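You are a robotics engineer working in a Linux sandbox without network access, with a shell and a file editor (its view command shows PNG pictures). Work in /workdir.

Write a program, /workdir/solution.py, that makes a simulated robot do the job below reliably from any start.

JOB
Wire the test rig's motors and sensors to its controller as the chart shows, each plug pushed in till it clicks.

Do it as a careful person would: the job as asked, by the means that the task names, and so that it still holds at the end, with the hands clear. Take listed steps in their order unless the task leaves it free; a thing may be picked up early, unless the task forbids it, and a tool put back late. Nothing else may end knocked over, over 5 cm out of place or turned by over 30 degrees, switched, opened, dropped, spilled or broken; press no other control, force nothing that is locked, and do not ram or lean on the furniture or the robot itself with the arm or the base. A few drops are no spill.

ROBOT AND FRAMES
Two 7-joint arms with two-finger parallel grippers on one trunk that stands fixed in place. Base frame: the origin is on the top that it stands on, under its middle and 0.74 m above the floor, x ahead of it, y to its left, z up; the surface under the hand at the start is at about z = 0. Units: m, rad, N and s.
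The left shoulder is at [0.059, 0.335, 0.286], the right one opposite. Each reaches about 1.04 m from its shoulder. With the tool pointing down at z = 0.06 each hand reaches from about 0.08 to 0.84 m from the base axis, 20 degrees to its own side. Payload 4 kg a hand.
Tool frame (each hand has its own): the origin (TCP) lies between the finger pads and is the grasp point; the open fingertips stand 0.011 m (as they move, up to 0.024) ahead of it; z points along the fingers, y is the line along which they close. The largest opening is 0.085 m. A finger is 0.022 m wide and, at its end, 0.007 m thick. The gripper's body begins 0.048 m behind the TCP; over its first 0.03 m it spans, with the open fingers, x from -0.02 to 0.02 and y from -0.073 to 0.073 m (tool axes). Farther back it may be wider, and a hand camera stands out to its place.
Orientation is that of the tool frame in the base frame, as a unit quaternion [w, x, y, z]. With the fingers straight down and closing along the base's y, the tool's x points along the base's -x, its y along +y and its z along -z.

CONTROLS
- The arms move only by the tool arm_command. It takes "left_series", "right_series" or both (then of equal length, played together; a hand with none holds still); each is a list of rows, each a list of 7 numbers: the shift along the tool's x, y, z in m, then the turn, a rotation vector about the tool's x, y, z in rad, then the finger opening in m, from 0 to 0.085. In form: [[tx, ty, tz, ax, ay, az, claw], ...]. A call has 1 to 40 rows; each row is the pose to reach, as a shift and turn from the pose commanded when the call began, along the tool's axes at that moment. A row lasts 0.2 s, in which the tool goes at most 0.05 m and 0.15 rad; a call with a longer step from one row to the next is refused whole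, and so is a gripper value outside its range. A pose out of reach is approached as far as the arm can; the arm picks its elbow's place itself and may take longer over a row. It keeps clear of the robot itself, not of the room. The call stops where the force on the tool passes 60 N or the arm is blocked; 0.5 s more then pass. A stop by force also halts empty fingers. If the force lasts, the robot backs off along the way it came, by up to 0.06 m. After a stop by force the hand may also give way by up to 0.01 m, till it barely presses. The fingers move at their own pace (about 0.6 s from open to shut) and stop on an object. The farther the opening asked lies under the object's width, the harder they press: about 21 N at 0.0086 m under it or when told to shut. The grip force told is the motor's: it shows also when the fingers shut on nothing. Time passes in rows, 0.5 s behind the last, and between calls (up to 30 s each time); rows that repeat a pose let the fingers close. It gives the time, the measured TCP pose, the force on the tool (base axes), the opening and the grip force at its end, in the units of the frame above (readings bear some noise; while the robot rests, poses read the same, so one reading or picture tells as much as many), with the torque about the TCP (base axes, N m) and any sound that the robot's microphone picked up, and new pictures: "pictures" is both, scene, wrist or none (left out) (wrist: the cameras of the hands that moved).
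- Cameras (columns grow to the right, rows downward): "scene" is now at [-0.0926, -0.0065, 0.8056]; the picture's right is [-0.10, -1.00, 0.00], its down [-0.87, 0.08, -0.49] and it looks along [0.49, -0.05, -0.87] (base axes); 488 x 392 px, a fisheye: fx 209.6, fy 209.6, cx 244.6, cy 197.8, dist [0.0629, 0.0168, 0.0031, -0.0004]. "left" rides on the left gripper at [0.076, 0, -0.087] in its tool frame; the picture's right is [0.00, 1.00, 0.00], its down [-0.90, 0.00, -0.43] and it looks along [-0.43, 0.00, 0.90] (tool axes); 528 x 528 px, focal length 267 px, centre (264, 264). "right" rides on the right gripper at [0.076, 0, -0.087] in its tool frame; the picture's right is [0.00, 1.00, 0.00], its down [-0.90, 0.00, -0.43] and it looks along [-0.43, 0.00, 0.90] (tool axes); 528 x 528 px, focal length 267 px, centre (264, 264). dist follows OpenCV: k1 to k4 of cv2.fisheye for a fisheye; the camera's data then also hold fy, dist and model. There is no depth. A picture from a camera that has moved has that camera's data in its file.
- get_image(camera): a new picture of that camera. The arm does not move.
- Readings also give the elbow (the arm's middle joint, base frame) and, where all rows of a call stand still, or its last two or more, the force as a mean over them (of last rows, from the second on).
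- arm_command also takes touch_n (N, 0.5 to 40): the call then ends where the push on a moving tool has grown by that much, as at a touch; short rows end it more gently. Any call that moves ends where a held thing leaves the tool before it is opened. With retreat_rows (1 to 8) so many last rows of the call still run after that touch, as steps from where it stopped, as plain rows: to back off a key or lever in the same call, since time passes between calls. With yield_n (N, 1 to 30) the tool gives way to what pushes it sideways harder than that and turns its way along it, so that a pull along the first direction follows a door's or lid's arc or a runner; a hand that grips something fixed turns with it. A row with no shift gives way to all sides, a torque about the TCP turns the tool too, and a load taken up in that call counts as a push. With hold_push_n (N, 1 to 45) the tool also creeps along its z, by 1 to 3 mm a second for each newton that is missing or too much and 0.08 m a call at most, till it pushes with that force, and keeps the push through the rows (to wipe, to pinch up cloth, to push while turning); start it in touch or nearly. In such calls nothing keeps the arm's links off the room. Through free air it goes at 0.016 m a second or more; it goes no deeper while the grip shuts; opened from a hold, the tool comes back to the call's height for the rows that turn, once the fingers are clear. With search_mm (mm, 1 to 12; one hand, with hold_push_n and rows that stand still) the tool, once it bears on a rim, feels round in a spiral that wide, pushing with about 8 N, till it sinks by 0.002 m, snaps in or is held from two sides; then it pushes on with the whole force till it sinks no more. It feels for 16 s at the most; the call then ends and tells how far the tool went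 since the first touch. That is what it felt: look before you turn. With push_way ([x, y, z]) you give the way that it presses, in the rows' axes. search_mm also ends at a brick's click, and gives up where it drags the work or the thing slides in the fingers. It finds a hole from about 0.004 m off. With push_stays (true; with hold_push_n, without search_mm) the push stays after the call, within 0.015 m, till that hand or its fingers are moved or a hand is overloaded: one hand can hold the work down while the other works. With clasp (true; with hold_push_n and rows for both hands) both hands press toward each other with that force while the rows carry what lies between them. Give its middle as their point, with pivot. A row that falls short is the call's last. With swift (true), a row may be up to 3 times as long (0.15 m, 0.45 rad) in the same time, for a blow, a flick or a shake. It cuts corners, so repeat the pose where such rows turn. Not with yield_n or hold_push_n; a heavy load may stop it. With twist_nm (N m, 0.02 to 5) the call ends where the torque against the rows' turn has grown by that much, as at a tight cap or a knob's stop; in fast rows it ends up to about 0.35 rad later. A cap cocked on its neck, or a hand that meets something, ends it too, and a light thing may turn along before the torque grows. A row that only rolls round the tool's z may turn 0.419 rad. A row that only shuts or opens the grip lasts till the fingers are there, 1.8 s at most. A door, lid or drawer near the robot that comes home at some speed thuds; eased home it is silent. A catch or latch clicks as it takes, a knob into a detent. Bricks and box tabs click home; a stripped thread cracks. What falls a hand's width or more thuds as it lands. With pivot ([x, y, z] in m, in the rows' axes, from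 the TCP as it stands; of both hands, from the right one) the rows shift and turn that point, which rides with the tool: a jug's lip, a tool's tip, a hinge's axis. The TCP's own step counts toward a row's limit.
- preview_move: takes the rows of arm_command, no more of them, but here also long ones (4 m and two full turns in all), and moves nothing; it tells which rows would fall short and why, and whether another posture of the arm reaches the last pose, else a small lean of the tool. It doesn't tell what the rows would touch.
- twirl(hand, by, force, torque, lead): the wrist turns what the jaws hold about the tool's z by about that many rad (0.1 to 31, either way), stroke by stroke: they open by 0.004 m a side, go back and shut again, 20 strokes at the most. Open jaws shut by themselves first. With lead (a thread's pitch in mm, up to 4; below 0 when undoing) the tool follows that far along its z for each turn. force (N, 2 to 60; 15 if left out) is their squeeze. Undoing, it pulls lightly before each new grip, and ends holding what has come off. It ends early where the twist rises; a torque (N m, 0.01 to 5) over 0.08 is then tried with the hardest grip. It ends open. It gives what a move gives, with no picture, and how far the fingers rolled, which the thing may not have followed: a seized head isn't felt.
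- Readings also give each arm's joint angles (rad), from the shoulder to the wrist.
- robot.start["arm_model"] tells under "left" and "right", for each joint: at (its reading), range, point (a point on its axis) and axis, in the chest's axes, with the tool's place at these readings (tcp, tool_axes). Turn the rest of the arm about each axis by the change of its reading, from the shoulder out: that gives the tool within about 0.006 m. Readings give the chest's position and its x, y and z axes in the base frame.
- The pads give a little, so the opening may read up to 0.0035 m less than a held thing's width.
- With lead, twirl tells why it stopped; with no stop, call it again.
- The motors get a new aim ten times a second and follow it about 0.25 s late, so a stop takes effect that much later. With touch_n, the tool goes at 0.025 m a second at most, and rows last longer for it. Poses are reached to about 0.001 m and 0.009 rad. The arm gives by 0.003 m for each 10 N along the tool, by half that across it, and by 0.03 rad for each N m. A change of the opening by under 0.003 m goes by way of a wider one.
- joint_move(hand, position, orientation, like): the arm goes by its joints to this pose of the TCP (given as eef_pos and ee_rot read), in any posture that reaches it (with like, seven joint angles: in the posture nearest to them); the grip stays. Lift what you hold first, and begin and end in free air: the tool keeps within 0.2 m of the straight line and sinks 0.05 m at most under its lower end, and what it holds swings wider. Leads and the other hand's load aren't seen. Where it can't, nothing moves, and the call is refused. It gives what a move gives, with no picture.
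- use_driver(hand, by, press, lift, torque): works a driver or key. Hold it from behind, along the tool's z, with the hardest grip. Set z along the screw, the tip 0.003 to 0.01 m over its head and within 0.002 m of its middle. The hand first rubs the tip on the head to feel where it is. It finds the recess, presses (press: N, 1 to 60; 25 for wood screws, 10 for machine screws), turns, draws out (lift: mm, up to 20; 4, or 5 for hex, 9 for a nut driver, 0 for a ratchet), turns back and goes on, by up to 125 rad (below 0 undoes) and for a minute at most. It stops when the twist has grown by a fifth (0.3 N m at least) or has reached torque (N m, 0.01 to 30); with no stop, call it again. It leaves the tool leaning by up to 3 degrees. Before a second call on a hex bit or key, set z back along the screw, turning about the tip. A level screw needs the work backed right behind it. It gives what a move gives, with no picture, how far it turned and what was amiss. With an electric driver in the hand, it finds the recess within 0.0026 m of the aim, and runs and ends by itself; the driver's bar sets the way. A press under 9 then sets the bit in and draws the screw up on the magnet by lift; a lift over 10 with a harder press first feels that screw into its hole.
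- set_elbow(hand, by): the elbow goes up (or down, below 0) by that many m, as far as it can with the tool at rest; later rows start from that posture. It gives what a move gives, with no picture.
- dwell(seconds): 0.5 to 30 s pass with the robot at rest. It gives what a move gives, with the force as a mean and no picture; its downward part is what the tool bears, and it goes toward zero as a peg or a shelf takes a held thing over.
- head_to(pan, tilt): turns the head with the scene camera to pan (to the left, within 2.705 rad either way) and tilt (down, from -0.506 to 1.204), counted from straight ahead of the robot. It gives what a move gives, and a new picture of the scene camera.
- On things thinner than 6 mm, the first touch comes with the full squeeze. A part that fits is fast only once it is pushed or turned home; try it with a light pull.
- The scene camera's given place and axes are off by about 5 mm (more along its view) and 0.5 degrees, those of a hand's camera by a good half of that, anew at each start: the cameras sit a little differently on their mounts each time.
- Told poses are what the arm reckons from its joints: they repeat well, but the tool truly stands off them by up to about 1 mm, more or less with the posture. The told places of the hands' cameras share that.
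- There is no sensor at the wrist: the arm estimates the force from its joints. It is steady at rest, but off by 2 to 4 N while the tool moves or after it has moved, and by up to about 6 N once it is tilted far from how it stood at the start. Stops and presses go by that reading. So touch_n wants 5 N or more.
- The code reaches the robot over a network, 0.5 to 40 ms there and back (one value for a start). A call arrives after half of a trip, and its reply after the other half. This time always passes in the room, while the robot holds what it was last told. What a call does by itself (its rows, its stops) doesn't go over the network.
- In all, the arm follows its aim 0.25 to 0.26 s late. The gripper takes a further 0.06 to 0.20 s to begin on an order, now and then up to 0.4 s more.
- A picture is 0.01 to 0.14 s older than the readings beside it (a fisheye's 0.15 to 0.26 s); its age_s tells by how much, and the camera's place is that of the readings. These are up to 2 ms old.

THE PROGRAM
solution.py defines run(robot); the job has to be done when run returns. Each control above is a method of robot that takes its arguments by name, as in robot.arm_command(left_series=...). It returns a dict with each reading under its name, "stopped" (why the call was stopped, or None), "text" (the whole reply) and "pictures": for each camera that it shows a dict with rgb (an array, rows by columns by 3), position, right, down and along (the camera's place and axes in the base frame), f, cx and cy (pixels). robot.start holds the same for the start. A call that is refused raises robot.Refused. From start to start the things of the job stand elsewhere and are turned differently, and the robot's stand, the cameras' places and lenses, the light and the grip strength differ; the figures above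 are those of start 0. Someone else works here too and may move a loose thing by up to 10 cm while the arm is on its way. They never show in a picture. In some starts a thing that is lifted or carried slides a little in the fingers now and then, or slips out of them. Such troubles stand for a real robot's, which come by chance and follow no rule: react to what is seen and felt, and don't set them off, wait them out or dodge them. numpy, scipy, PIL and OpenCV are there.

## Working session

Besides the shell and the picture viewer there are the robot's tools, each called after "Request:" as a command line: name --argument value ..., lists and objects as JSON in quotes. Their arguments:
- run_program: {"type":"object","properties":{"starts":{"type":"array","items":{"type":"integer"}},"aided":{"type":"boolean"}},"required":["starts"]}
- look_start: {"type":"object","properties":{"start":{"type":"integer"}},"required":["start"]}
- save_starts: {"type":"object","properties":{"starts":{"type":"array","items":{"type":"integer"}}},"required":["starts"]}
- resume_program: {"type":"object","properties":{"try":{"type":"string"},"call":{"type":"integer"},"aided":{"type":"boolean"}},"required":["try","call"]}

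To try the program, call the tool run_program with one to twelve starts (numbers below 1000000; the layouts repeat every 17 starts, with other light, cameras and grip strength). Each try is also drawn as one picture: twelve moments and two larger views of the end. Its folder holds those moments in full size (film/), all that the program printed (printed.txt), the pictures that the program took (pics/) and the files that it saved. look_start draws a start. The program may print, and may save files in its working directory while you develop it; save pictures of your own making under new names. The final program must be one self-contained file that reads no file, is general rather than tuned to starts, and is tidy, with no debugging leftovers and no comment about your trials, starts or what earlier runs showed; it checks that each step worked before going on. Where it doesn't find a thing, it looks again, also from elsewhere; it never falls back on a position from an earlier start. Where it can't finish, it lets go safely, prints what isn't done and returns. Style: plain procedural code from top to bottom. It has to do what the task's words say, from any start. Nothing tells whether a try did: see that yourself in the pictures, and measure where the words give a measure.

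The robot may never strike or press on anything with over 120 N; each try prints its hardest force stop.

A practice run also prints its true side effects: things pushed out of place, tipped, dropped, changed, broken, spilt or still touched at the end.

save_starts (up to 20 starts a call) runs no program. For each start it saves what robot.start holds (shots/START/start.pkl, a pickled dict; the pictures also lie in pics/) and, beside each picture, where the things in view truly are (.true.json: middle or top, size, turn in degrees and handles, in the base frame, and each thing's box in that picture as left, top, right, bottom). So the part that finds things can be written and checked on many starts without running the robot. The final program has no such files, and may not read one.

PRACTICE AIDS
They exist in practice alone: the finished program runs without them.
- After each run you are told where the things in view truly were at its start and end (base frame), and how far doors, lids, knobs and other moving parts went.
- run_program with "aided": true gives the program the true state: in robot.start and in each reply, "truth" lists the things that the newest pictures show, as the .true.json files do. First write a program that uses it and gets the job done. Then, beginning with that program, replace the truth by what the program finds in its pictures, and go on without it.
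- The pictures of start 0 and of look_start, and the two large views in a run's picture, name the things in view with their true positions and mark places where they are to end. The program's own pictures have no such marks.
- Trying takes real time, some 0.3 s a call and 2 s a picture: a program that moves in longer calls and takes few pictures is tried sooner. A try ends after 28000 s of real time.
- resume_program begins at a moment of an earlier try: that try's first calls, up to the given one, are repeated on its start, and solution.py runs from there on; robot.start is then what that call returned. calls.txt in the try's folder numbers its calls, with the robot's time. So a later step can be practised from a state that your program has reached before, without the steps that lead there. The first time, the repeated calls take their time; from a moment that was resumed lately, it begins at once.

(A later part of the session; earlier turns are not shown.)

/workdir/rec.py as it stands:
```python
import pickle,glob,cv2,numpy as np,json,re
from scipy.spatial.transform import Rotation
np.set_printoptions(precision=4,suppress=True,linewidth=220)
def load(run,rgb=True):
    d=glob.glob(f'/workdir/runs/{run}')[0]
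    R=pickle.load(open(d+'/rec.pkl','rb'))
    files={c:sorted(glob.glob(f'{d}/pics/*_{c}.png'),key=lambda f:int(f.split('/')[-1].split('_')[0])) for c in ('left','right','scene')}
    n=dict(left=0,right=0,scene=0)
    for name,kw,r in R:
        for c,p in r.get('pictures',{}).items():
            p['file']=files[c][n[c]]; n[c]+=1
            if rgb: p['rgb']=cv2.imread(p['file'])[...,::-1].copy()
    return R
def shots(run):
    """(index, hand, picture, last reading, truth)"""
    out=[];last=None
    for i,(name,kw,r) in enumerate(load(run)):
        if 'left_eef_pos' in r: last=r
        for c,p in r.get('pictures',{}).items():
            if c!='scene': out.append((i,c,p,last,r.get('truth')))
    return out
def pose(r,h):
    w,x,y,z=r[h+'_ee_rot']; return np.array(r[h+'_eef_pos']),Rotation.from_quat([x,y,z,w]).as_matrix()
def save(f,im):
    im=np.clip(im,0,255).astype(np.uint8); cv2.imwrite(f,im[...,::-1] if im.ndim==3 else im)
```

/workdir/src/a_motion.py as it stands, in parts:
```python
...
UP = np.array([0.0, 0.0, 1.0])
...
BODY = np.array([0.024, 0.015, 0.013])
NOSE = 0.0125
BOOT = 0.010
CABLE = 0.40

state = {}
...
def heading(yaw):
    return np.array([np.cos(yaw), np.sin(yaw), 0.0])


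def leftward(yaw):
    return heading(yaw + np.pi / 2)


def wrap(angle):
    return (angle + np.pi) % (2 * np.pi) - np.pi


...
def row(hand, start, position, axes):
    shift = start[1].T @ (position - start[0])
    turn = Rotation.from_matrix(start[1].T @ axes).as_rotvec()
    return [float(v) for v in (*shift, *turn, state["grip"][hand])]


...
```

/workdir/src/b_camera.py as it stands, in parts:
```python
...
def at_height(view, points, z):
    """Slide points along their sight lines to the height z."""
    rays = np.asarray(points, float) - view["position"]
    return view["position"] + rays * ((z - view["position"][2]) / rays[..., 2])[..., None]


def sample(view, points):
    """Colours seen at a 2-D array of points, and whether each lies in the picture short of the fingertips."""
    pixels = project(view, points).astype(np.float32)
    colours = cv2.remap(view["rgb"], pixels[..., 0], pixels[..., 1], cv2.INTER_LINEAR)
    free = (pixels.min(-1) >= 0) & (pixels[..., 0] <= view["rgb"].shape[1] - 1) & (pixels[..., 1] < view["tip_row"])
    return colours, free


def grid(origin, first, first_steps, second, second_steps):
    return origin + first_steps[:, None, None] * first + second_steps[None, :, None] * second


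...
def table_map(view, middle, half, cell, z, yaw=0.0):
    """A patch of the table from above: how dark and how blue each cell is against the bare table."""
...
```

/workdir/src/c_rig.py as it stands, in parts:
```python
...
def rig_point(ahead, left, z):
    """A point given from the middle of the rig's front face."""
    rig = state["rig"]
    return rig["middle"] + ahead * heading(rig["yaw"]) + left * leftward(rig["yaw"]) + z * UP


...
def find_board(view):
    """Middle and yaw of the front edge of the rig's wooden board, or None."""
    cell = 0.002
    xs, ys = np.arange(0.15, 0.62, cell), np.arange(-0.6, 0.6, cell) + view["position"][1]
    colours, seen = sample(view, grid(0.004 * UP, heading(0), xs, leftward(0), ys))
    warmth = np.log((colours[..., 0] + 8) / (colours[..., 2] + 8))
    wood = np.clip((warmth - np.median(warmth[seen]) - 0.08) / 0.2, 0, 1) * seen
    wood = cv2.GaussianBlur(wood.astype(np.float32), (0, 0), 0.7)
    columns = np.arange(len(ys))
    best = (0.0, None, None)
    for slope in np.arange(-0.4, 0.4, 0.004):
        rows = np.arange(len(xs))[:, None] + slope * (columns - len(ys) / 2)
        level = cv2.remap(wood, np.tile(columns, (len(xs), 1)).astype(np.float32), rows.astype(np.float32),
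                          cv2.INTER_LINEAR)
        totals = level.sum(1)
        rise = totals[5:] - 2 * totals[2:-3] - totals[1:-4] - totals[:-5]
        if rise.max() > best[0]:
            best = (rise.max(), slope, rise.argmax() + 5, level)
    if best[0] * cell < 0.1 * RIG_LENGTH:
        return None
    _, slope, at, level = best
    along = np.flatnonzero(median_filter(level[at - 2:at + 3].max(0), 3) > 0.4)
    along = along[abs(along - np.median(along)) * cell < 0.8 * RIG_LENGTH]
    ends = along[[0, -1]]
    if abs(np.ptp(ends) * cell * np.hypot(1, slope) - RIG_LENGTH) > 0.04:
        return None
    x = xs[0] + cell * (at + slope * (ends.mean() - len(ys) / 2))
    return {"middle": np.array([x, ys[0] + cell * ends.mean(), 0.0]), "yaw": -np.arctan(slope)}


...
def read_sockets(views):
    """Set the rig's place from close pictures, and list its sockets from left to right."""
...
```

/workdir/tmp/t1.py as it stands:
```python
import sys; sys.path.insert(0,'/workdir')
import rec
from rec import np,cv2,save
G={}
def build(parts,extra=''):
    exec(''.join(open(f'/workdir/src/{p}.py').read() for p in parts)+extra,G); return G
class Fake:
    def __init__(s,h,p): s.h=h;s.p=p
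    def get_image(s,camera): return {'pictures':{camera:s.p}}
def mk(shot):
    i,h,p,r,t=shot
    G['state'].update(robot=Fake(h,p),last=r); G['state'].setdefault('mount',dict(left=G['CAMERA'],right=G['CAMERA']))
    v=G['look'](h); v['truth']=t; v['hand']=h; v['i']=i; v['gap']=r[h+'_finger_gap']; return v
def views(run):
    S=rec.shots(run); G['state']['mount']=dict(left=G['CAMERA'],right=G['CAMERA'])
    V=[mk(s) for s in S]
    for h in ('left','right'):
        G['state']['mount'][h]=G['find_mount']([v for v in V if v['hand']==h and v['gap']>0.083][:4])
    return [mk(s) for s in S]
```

View /workdir/tmp/a.png

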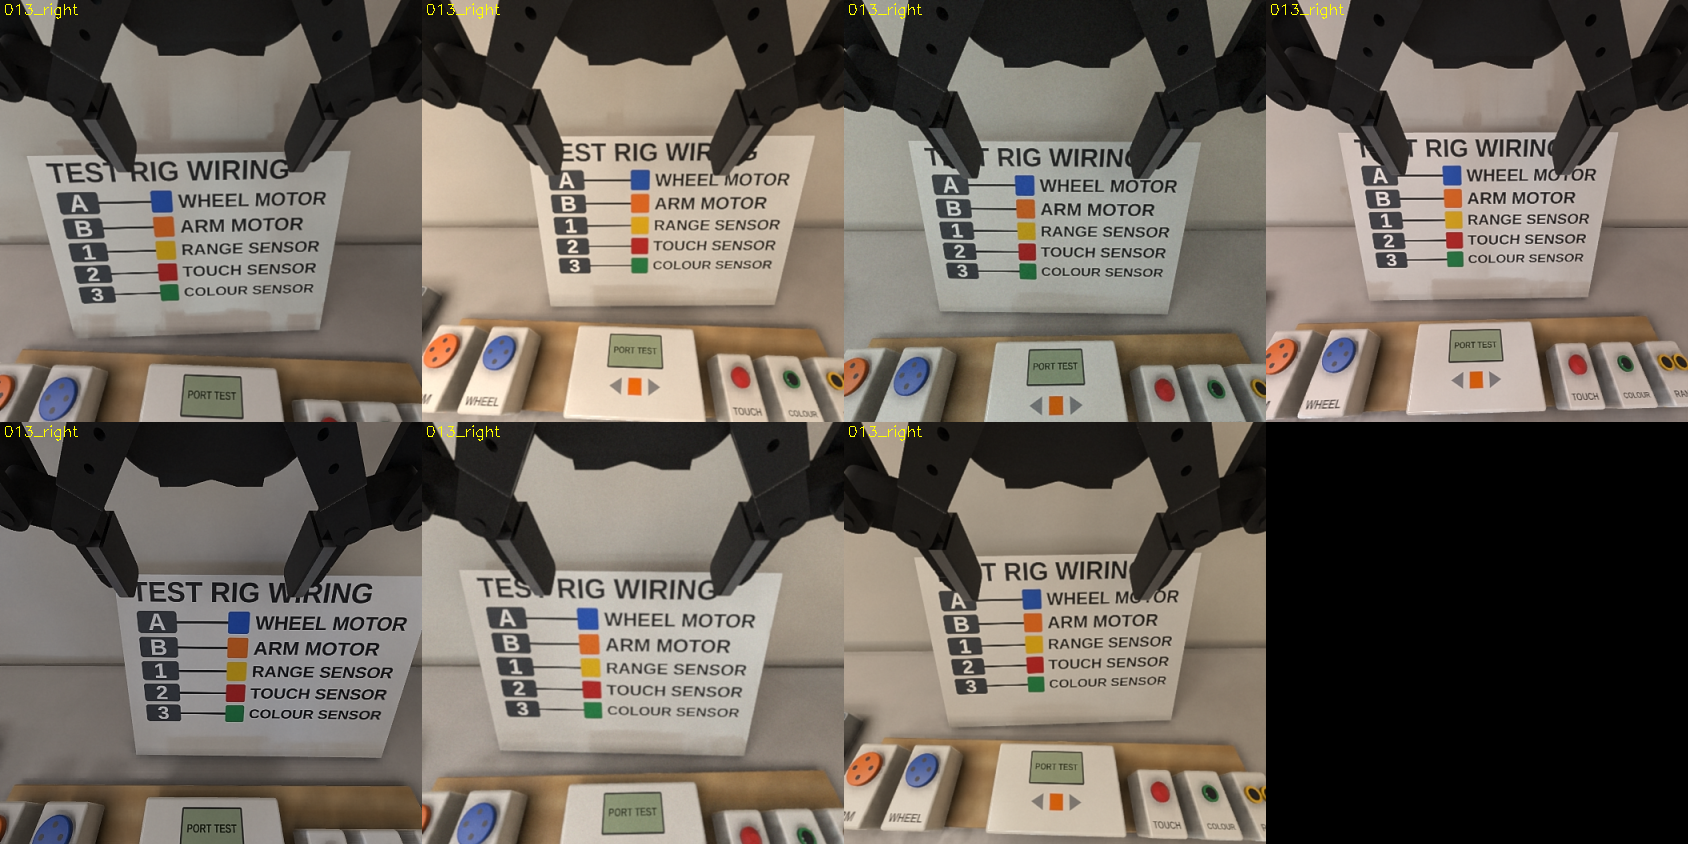

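```bash
cd /workdir; sed -i 's/x = xs\[0\] + cell \* (at + slope \* (ends.mean() - len(ys) \/ 2))/x = xs[0] + cell * (at - 3 + slope * (ends.mean() - len(ys) \/ 2))/' src/c_rig.py
cat > src/d_leads.py <<'E'

# ---------------------------------------------------------------- plugs and cables

def read_map(patch, layer, points, beyond=0.0):
    """Values of a table map's layer where the camera sees these points."""
    offset = at_height(patch["view"], points, patch["points"][0, 0, 2]) - patch["points"][0, 0]
    cells = np.stack([offset @ heading(patch["yaw"]), offset @ leftward(patch["yaw"])]) / patch["cell"]
    image = patch[layer] if isinstance(layer, str) else layer
    return map_coordinates(image.astype(np.float32, copy=False), cells, order=1, cval=beyond)


def beside(plug, ahead, left=0.0, z=None):
    """Points given from a plug's middle, along its nose and to its left."""
    points = plug["at"] + np.multiply.outer(ahead, heading(plug["yaw"])) + np.multiply.outer(left, leftward(plug["yaw"]))
    return points if z is None else points * [1, 1, 0] + np.multiply.outer(z, UP)


def paleness(patch):
    """How much each cell looks like a plug's body, which is lighter and bluer than the table."""
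    pale = 0.65 * np.clip(patch["blue"] / 0.12, -0.2, 1) + 0.35 * np.clip((patch["light"] - 1) / 0.2, 0, 1)
    return (pale * (1 - patch["dark"])).astype(np.float32)


def fit_plug(patch, pale, plug):
    """Sharpen a plug's place and yaw by its body's outline and its black boot."""
    sight = (plug["at"] - patch["view"]["position"]) / (patch["view"]["position"][2] - plug["at"][2])
    length = BODY[0] / 2 + BODY[2] / 2 * abs(sight @ heading(plug["yaw"]))
    width = BODY[1] / 2 + BODY[2] / 2 * abs(sight @ leftward(plug["yaw"]))
    rim = max(0.001, patch["cell"])
    marks = []
    for side in (-1, 1):
        for along in np.linspace(-0.009, 0.009, 5):
            marks += [(along, side * (width - rim), 1, 0), (along, side * (width + rim), -1, 0)]
        marks += [(rim - length, side * 0.006, 1.5, 0), (-rim - length, side * 0.006, -1.5, 0),
                  (length - rim, side * 0.006, 0.7, 0), (length + rim, side * 0.0072, -0.7, 0),
                  (rim - BODY[0] / 2, side * 0.001, 0, -1)]
        for along in np.linspace(-0.0145, -0.026, 5):
            marks += [(along, side * 0.0008, 0, 0.6), (along, side * 0.0042, 0, -0.3)]
    ahead, left, by_pale, by_dark = np.array(marks).T
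    best = np.array([*plug["at"][:2], plug["yaw"]])
    for step, turn, n in ((0.001, 0.06, 4), (0.0003, 0.015, 3)):
        trials = best + (np.indices([2 * n + 1] * 3).reshape(3, -1).T - n) * [step, step, turn]
        cos, sin = np.cos(trials[:, 2:]), np.sin(trials[:, 2:])
        points = np.stack([trials[:, :1] + ahead * cos - left * sin, trials[:, 1:2] + ahead * sin + left * cos,
                           np.full((len(trials), len(marks)), plug["at"][2])], -1)
        best = trials[(read_map(patch, pale, points) @ by_pale + read_map(patch, "dark", points) @ by_dark).argmax()]
    return dict(plug, at=np.array([best[0], best[1], plug["at"][2]]), yaw=wrap(best[2]))


def find_plugs(patch):
    """The plugs that lie on a patch of the table: middle of the body, yaw of the nose, and how sure each is."""
    pale, cell = paleness(patch), patch["cell"]
    reach = int(0.026 / cell)
    rows, columns = np.mgrid[-reach:reach + 1, -reach:reach + 1] * cell
    turns = np.arange(0, 2 * np.pi, np.pi / 16)
    scores = []
    for turn in turns:
        ahead, left = rows * np.cos(turn) + columns * np.sin(turn), abs(columns * np.cos(turn) - rows * np.sin(turn))
        body = (abs(ahead) < 0.011) & (left < 0.0065)
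        round_it = (left > 0.0105) & (left < 0.0155) & (abs(ahead) < 0.012) | (abs(ahead + 0.02) < 0.003) & (left < 0.009)
        boot = (abs(ahead + 0.02) < 0.005) & (left < 0.002)
        bodily = cv2.filter2D(pale, -1, (body / body.sum() - round_it / round_it.sum()).astype(np.float32))
        booted = cv2.filter2D(patch["dark"].astype(np.float32), -1, (boot / boot.sum()).astype(np.float32))
        scores.append(np.clip(bodily, 0, 1) * np.sqrt(np.clip(booted, 0, 1)))
    score, turn = np.max(scores, 0) * patch["open"], turns[np.argmax(scores, 0)]
    plugs = []
    for i, j in sorted(np.argwhere((score == maximum_filter(score, 5)) & (score > 0.3)), key=lambda c: -score[tuple(c)]):
        plug = {"at": patch["points"][i, j], "yaw": wrap(turn[i, j] + patch["yaw"]), "sure": float(score[i, j])}
        if all(np.linalg.norm(plug["at"] - known["at"]) > 0.0135 for known in plugs):
            plugs.append(fit_plug(patch, pale, plug))
    return plugs


def cable_height(start_z, s):
    """Height of a cable s m on from a boot at start_z."""
    droop = 0.04 + 3.0 * max(start_z - BODY[2] / 2, 0.0)
    return 0.0025 + (start_z - 0.0025) * (1 + np.cos(np.pi * min(s / droop, 1.0))) / 2


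def cable_layer(patch, plugs):
    """Where a cable may run: dark lines, and beneath the plugs."""
    dark = patch["dark"].astype(np.float32)
    wide = cv2.morphologyEx(dark, cv2.MORPH_OPEN, np.ones([int(0.016 / patch["cell"])] * 2, np.uint8))
    layer = np.clip(1.25 * cv2.GaussianBlur(dark - 0.6 * wide, (0, 0), 0.0009 / patch["cell"]), 0, 1)
    for plug in plugs:
        offset = patch["points"] - at_height(patch["view"], beside(plug, 0.005), patch["points"][0, 0, 2])
        under = (abs(offset @ heading(plug["yaw"])) < 0.021) & (abs(offset @ leftward(plug["yaw"])) < 0.011)
        layer[under] = np.maximum(layer[under], 0.6)
    return layer


def trace(patch, layer, start, ends):
    """Follow the cable from a plug's boot. For each end: the cost of the best way there, and that way."""
    step, boot = 0.005, -BODY[0] / 2 - BOOT
    bends = np.array([-0.36, -0.24, -0.14, -0.065, 0, 0.065, 0.14, 0.24, 0.36])
    at, yaw = np.tile(beside(start, boot), (3, 1)), start["yaw"] + np.pi + np.array([-0.15, 0.0, 0.15])
    cost, history = np.zeros(3), []
    best = [(NO_WAY, None)] * len(ends)
    for count in range(1, int((CABLE + 0.05) / step)):
        parents = np.repeat(np.arange(len(at)), len(bends))
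        bend = np.tile(bends, len(at))
        z = cable_height(start["at"][2], count * step)
        yaw = yaw[parents] + bend
        run = np.sqrt(step ** 2 - (z - at[0, 2]) ** 2)
        at = np.stack([at[parents, 0] + run * np.cos(yaw), at[parents, 1] + run * np.sin(yaw), np.full(len(yaw), z)], 1)
        cost = cost[parents] + 1.2 * (1 - read_map(patch, layer, at)) ** 2 + (bend / 0.55) ** 2
        order = np.argsort(cost)
        order = order[cost[order] < cost[order[0]] + 7]
        cells = np.round(at[order, :2] / 0.0015) @ [1e6, 1e3] + np.round(wrap(yaw[order]) / 0.1)
        keep = order[np.sort(np.unique(cells, return_index=True)[1])[:1500]]
        at, yaw, cost = at[keep], yaw[keep], cost[keep]
        history.append((at, parents[keep]))
        if count * step < CABLE - 0.05:
            continue
        for k, end in enumerate(ends):
            miss = at_height(patch["view"], at, end["at"][2]) - beside(end, boot)
            ahead, left = miss @ heading(end["yaw"]), miss @ leftward(end["yaw"])
            spread = 0.009 + 0.2 * (start["at"][2] + end["at"][2] - BODY[2])
            total = (cost + (left / 0.004) ** 2 + (ahead / 0.008) ** 2 + (wrap(yaw - end["yaw"]) / 0.5) ** 2
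                     + 0.5 * ((count * step - ahead - CABLE) / spread) ** 2)
            if total.min() < best[k][0]:
                index, way = total.argmin(), []
                for points, before in history[::-1]:
                    way.append(points[index])
                    index = before[index]
                best[k] = (total.min(), np.array(way[::-1]))
    return best


def matchings(indices):
    """All ways to put these in pairs; with an odd count, one stays single."""
    if len(indices) < 2:
        return [[]]
    ways = matchings(indices[1:]) if len(indices) % 2 else []
    for other in indices[1:]:
        rest = [index for index in indices[1:] if index != other]
        ways += [[(indices[0], other)] + more for more in matchings(rest)]
    return ways

E
sed -i 's/^CABLE = 0.40/CABLE = 0.40\nNO_WAY = 12.0/' src/a_motion.py
cat > tmp/t3.py <<'E'
import sys,time; sys.path.insert(0,'/workdir/tmp')
from t1 import *
build(['a_motion','b_camera','c_rig','d_leads']); globals().update({k:v for k,v in G.items() if k[0]!='_'})
def errs(P,truth):
    T=[t for t in truth if t['name']=='lead plug']; E=[]
    for p in P:
        t=min(T,key=lambda t:np.linalg.norm(p['at']-t['centre'])); d=p['at']-t['centre']; y=np.radians(t['yaw']+90)
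        E.append([1000*d@heading(y),1000*d@leftward(y),np.degrees(wrap(p['yaw']-y)),p['sure']])
    return np.array(E)
if __name__=='__main__':
  H=[];out=[]
  for s in (0,1,3,5,7,10,15):
    V=views(f'006_start{s}'); R=[v for v in V if v['hand']=='right']
    state['rig']=find_board(R[1]); so=read_sockets(R[3:6])
    for v in [R[7]]+[v for v in V if v['hand']=='left'][1:2]:
        t0=time.time()
        m=table_map(v,rig_point(-0.13,0,0),(0.21,0.48),0.0015,0.0065); P=find_plugs(m); E=errs(P,v['truth']); t1=time.time()
        layer=cable_layer(m,P); W=[trace(m,layer,p,P) for p in P]; C=np.array([[w[0] for w in ww] for ww in W]); C=(C+C.T)/2
        M=sorted(matchings(list(range(len(P)))),key=lambda mm:sum(C[a,b] for a,b in mm))
        print(s,v['hand'],len(P),'err',E[:,:3].mean(0).round(1),abs(E[:,:3]).max(0).round(1),'sure',E[:,3].min().round(2),'t %.1f %.1f'%(t1-t0,time.time()-t1),np.array([C[a,b] for a,b in M[0]]).round(1),'margin %.1f'%(sum(C[a,b] for a,b in M[1])-sum(C[a,b] for a,b in M[0])),[len(W[a][b][1]) for a,b in M[0] if W[a][b][1] is not None])
    for v in V:
        if v['gap']<0.03:
            yaw=np.arctan2(v['tool'][1,1],v['tool'][0,1])-np.pi/2
            m=table_map(v,v['tcp']-0.03*heading(yaw),(0.11,0.12),0.0008,0.0065,yaw); P=find_plugs(m)
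            p=min(P,key=lambda p:np.linalg.norm(p['at'][:2]-v['tcp'][:2])); H.append(errs([p],v['truth'])[0])
  H=np.array(H); print('hover',len(H),H.mean(0),H.std(0),abs(H).max(0),H[:,3].min())
E
python tmp/t3.py
```

```text
0 right 10 err [ 1.3 -0.2 -0.1] [7.1 3.3 3.4] sure 0.9 t 1.0 2.6 [1.2 1.2 0.9 0.9 1.4] margin 21.4 [82, 81, 81, 81, 82]
0 left 10 err [ 2.1 -0.2 -0.2] [9.4 2.2 3.2] sure 0.93 t 0.9 2.5 [1.3 1.3 1.9 0.8 1.3] margin 18.5 [82, 82, 83, 81, 81]
1 right 10 err [ 1.8 -0.4 -0. ] [6.4 3.  2.6] sure 0.95 t 0.7 1.9 [2.  1.6 2.1 1.  2.6] margin 19.3 [82, 82, 81, 81, 81]
1 left 10 err [1.6 1.2 0.8] [6.2 3.5 3.4] sure 0.92 t 0.9 2.2 [2.3 2.5 3.8 0.9 5.5] margin 14.7 [82, 81, 81, 81, 81]
3 right 10 err [ 1.2 -0.6 -0.8] [7.7 1.6 2.3] sure 0.86 t 0.8 2.8 [0.7 1.  1.  1.  1.1] margin 21.9 [81, 82, 81, 81, 81]
3 left 10 err [ 2.6  0.3 -0.3] [7.1 5.  5.7] sure 0.94 t 0.9 2.5 [1.  1.1 1.1 1.  1.4] margin 21.4 [82, 82, 82, 81, 82]
5 right 10 err [ 1.7 -0.3  0.5] [6.3 3.6 4.5] sure 0.88 t 0.9 2.8 [0.7 1.1 0.9 0.8 1.4] margin 21.5 [81, 82, 81, 81, 82]
5 left 11 err [11.9 -3.7 -6. ] [123.7  54.4  63.4] sure 0.34 t 0.9 3.2 [1.4 0.8 0.9 1.2 1. ] margin 10.6 [81, 80, 81, 81, 82]
7 right 10 err [1.9 0.2 0.4] [4.7 0.9 2. ] sure 0.93 t 0.9 3.1 [1.  0.8 1.  1.  1.1] margin 21.9 [82, 81, 81, 81, 82]
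7 left 10 err [1.9 0.8 0.5] [3.9 3.5 2.9] sure 0.94 t 1.1 3.1 [0.9 0.8 1.  1.1 1.1] margin 21.8 [81, 81, 82, 82, 82]
10 right 10 err [ 1.5 -0.4 -0.5] [9.1 2.8 2.2] sure 0.88 t 0.9 3.4 [3.9 3.4 6.2 1.5 5.6] margin 12.3 [81, 81, 81, 82, 81]
10 left 10 err [ 1.3  0.6 -0.2] [9.8 3.5 2.6] sure 0.86 t 1.0 2.9 [1.4 1.6 2.3 4.2 3.9] margin 15.9 [82, 81, 81, 81, 81]
15 right 10 err [1.2 1.5 1. ] [7.  2.4 2.6] sure 0.91 t 1.4 4.5 [1.3 1.1 0.7 1.1 1.1] margin 21.6 [82, 81, 81, 81, 81]
15 left 11 err [  2.9   0.5 -12.3] [ 17.    4.3 134.1] sure 0.3 t 1.1 3.7 [0.8 1.2 1.1 1.2 1.1] margin 10.8 [81, 82, 81, 81, 81]
hover 35 [2.1906 0.0659 0.0411 0.9922] [2.5989 0.7585 0.806  0.0105] [7.1095 1.9324 2.7334 1.    ] 0.9626334309577942
```

```bash
cd /workdir; python - <<'E'
import sys; sys.path.insert(0,'/workdir/tmp')
from t3 import *
out=[]
for s in (0,1,10):
    V=views(f'006_start{s}'); R=[v for v in V if v['hand']=='right']
    state['rig']=find_board(R[1]); row=[];row2=[]
    for v in V:
        if v['gap']<0.03:
            yaw=np.arctan2(v['tool'][1,1],v['tool'][0,1])-np.pi/2
            m=table_map(v,v['tcp']-0.03*heading(yaw),(0.11,0.12),0.0008,0.0065,yaw); P=find_plugs(m)
            p=min(P,key=lambda p:np.linalg.norm(p['at'][:2]-v['tcp'][:2])); e=errs([p],v['truth'])[0]
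            g=grid(p['at'],heading(p['yaw']),np.arange(0.03,-0.035,-0.0002),leftward(p['yaw']),np.arange(0.015,-0.015,-0.0002))
            im=np.hstack([sample(v,g)[0]*1.3,np.dstack([read_map(m,paleness(m),g)*200+40]*3)]).clip(0,255).astype(np.uint8)
            for o in (0,150): cv2.rectangle(im,(o+37,90),(o+112,210),(255,0,0))
            cv2.putText(im,'%.1f'%e[0],(3,14),0,0.5,(0,255,255)); row.append(im)
    out.append(np.hstack((row+[row[0]*0]*6)[:6]))
save('tmp/a.png',np.vstack(out))
E
```

```text
(no output)
```

View /workdir/tmp/a.png

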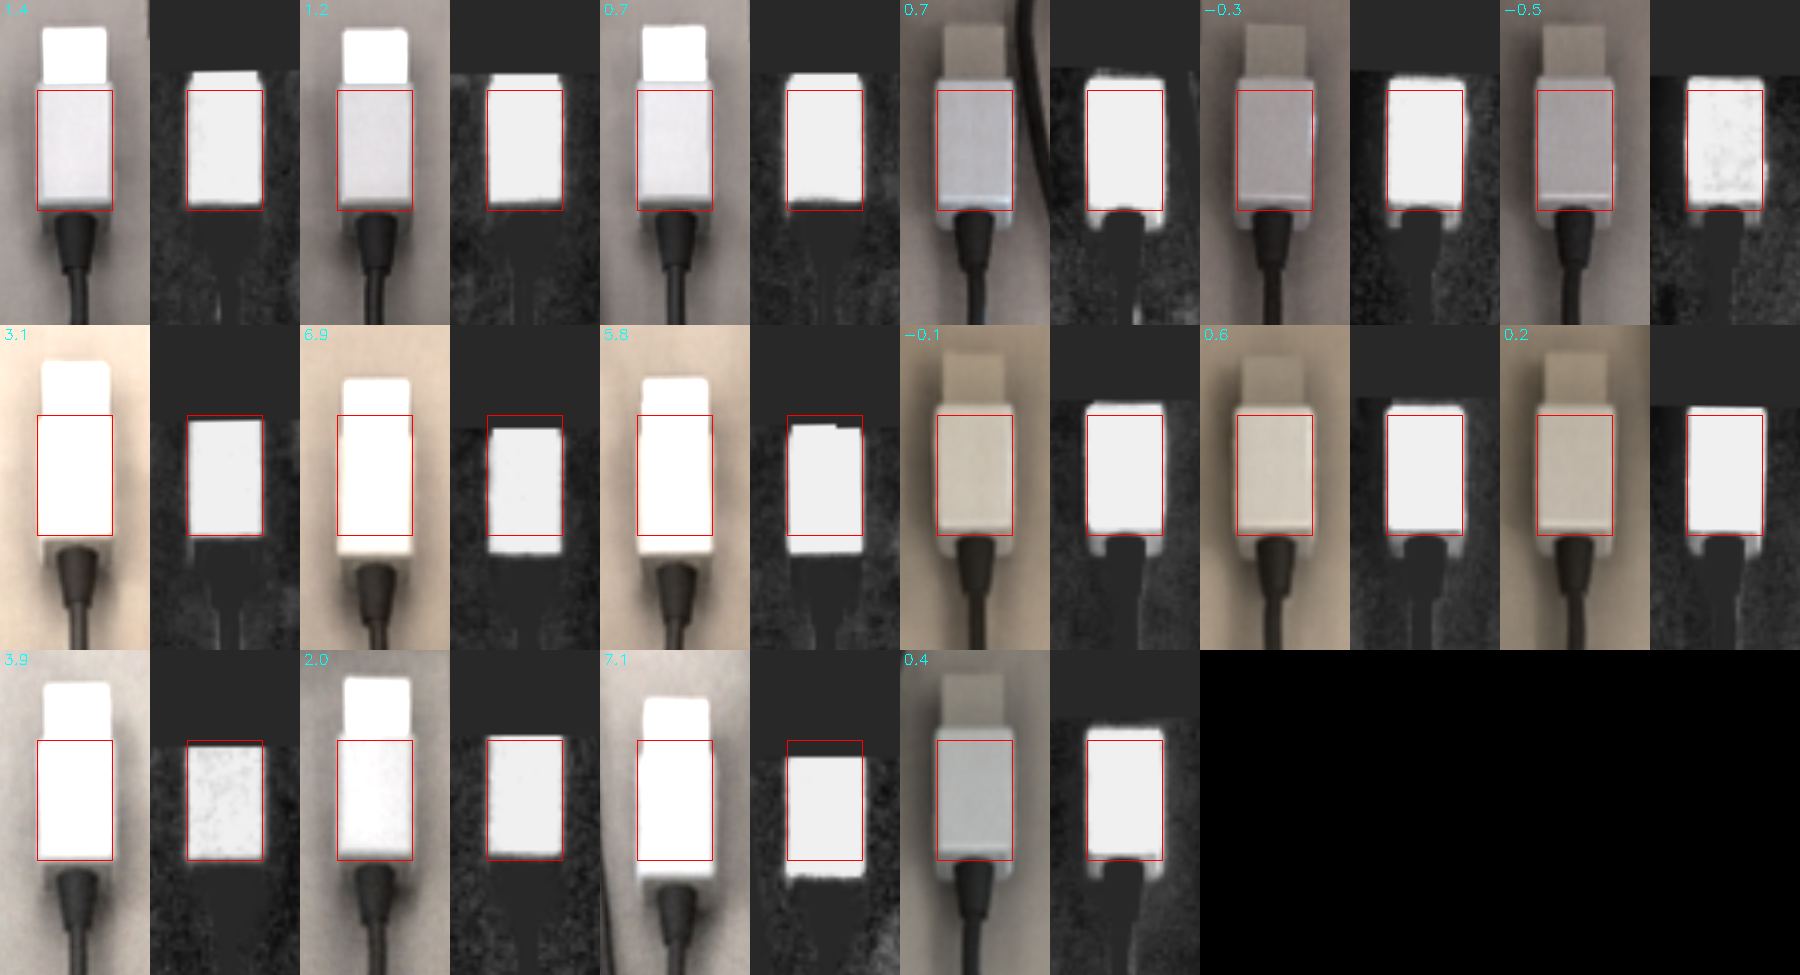

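```bash
cd /workdir; python - <<'E'
s=open('src/d_leads.py').read()
a=s.index("    length = BODY[0] / 2 + BODY[2] / 2 * abs(sight"); b=s.index("    ahead, left, by_pale, by_dark")
s=s[:a]+'''    slant = sight @ heading(plug["yaw"])
    boot = min(BOOT_RADIUS * slant, BODY[2] / 2 * slant) - BODY[0] / 2
    width = BODY[1] / 2 + BODY[2] / 2 * abs(sight @ leftward(plug["yaw"]))
    rim = max(0.001, patch["cell"])
    marks = []
    for side in (-1, 1):
        for along in np.linspace(-0.007, 0.009, 5):
            marks += [(along, side * (width - rim), 1, 0), (along, side * (width + rim), -1, 0)]
        marks += [(boot + rim, side * 0.001, 0, -2), (boot - rim, side * 0.001, 0, 2), (boot + 0.004, side * 0.003, 1, -1)]
        for along in np.linspace(-0.004, -0.014, 5):
            marks += [(boot + along, side * 0.0008, 0, 0.6), (boot + along, side * 0.0045, 0, -0.3)]
'''+s[b:]
s=s.replace("((0.001, 0.06, 4), (0.0003, 0.015, 3))","((0.0012, 0.06, 5), (0.0003, 0.015, 3))")
s=s.replace("(score > 0.3)","(score > 0.45)")
open('src/d_leads.py','w').write(s)
E
sed -i 's/^BOOT = 0.010/BOOT = 0.010\nBOOT_RADIUS = 0.004/; s/^CABLE = 0.40/CABLE = 0.403/' src/a_motion.py; python tmp/t3.py
```

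```text
0 right 10 err [-1.9 -0.1 -0.2] [4.  3.2 3.2] sure 0.9 t 2.0 3.0 [0.7 0.8 0.8 0.9 0.9] margin 22.2 [80, 80, 80, 80, 80]
0 left 10 err [-1.9 -0.1 -0.3] [4.6 2.  3.2] sure 0.93 t 0.9 2.6 [0.9 0.8 0.8 0.8 1.3] margin 19.6 [80, 80, 80, 80, 80]
1 right 10 err [-2.3 -0.4 -0.2] [3.4 3.2 1.7] sure 0.95 t 0.9 2.2 [1.2 1.3 1.9 0.8 2.7] margin 19.4 [80, 80, 80, 80, 80]
1 left 10 err [-2.5  1.2  0.2] [4.3 3.2 3.4] sure 0.92 t 0.9 2.3 [1.7 2.2 3.9 1.  5.4] margin 14.7 [80, 80, 79, 80, 80]
3 right 10 err [-1.7 -0.3  0.2] [4.1 1.6 2.2] sure 0.86 t 0.9 2.5 [0.6 0.6 0.8 0.8 1. ] margin 22.1 [80, 80, 80, 80, 80]
3 left 10 err [-1.5  0.5  0.5] [2.2 3.3 2.1] sure 0.94 t 1.0 2.5 [0.5 0.8 0.7 0.9 0.8] margin 22.3 [80, 80, 80, 80, 80]
5 right 10 err [-1.9 -0.4  0.1] [3.9 3.8 3.1] sure 0.88 t 1.0 3.1 [0.6 0.8 0.7 0.6 0.9] margin 22.4 [80, 80, 80, 80, 80]
5 left 10 err [-1.8  1.3 -0.1] [4.4 3.7 1.7] sure 0.91 t 1.0 3.0 [1.1 0.7 0.6 1.1 0.7] margin 21.8 [80, 80, 80, 80, 80]
7 right 10 err [-1.2  0.3  0.4] [2.4 1.1 2. ] sure 0.93 t 1.0 3.2 [0.5 0.6 0.6 0.6 0.8] margin 22.6 [80, 81, 80, 80, 80]
7 left 10 err [-0.9  0.7  0.1] [2.5 3.3 2.1] sure 0.94 t 1.0 3.2 [0.6 0.6 0.6 0.6 0.8] margin 22.6 [80, 80, 80, 81, 81]
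10 right 10 err [-2.1 -0.4 -0.5] [4.2 2.7 2.2] sure 0.88 t 1.0 3.2 [3.6 3.5 5.9 1.  5.2] margin 12.8 [80, 80, 80, 80, 80]
10 left 10 err [-2.4  0.6 -0.1] [5.7 3.4 1. ] sure 0.86 t 1.0 3.1 [0.7 1.8 2.  4.4 3.8] margin 15.8 [80, 80, 80, 80, 79]
15 right 10 err [-2.4  1.2  0.4] [5.9 2.2 4.4] sure 0.91 t 0.9 2.9 [1.  1.2 0.9 1.  1. ] margin 21.8 [80, 80, 80, 79, 80]
15 left 10 err [-1.9  0.2  0.9] [3.2 1.7 3.1] sure 0.88 t 0.9 2.8 [0.7 0.8 1.1 0.8 0.8] margin 22.1 [80, 80, 80, 80, 80]
hover 35 [-1.1973  0.0919  0.1394  0.9922] [0.8181 0.7317 0.6174 0.0105] [2.7491 1.8121 1.5992 1.    ] 0.9626334309577942
```

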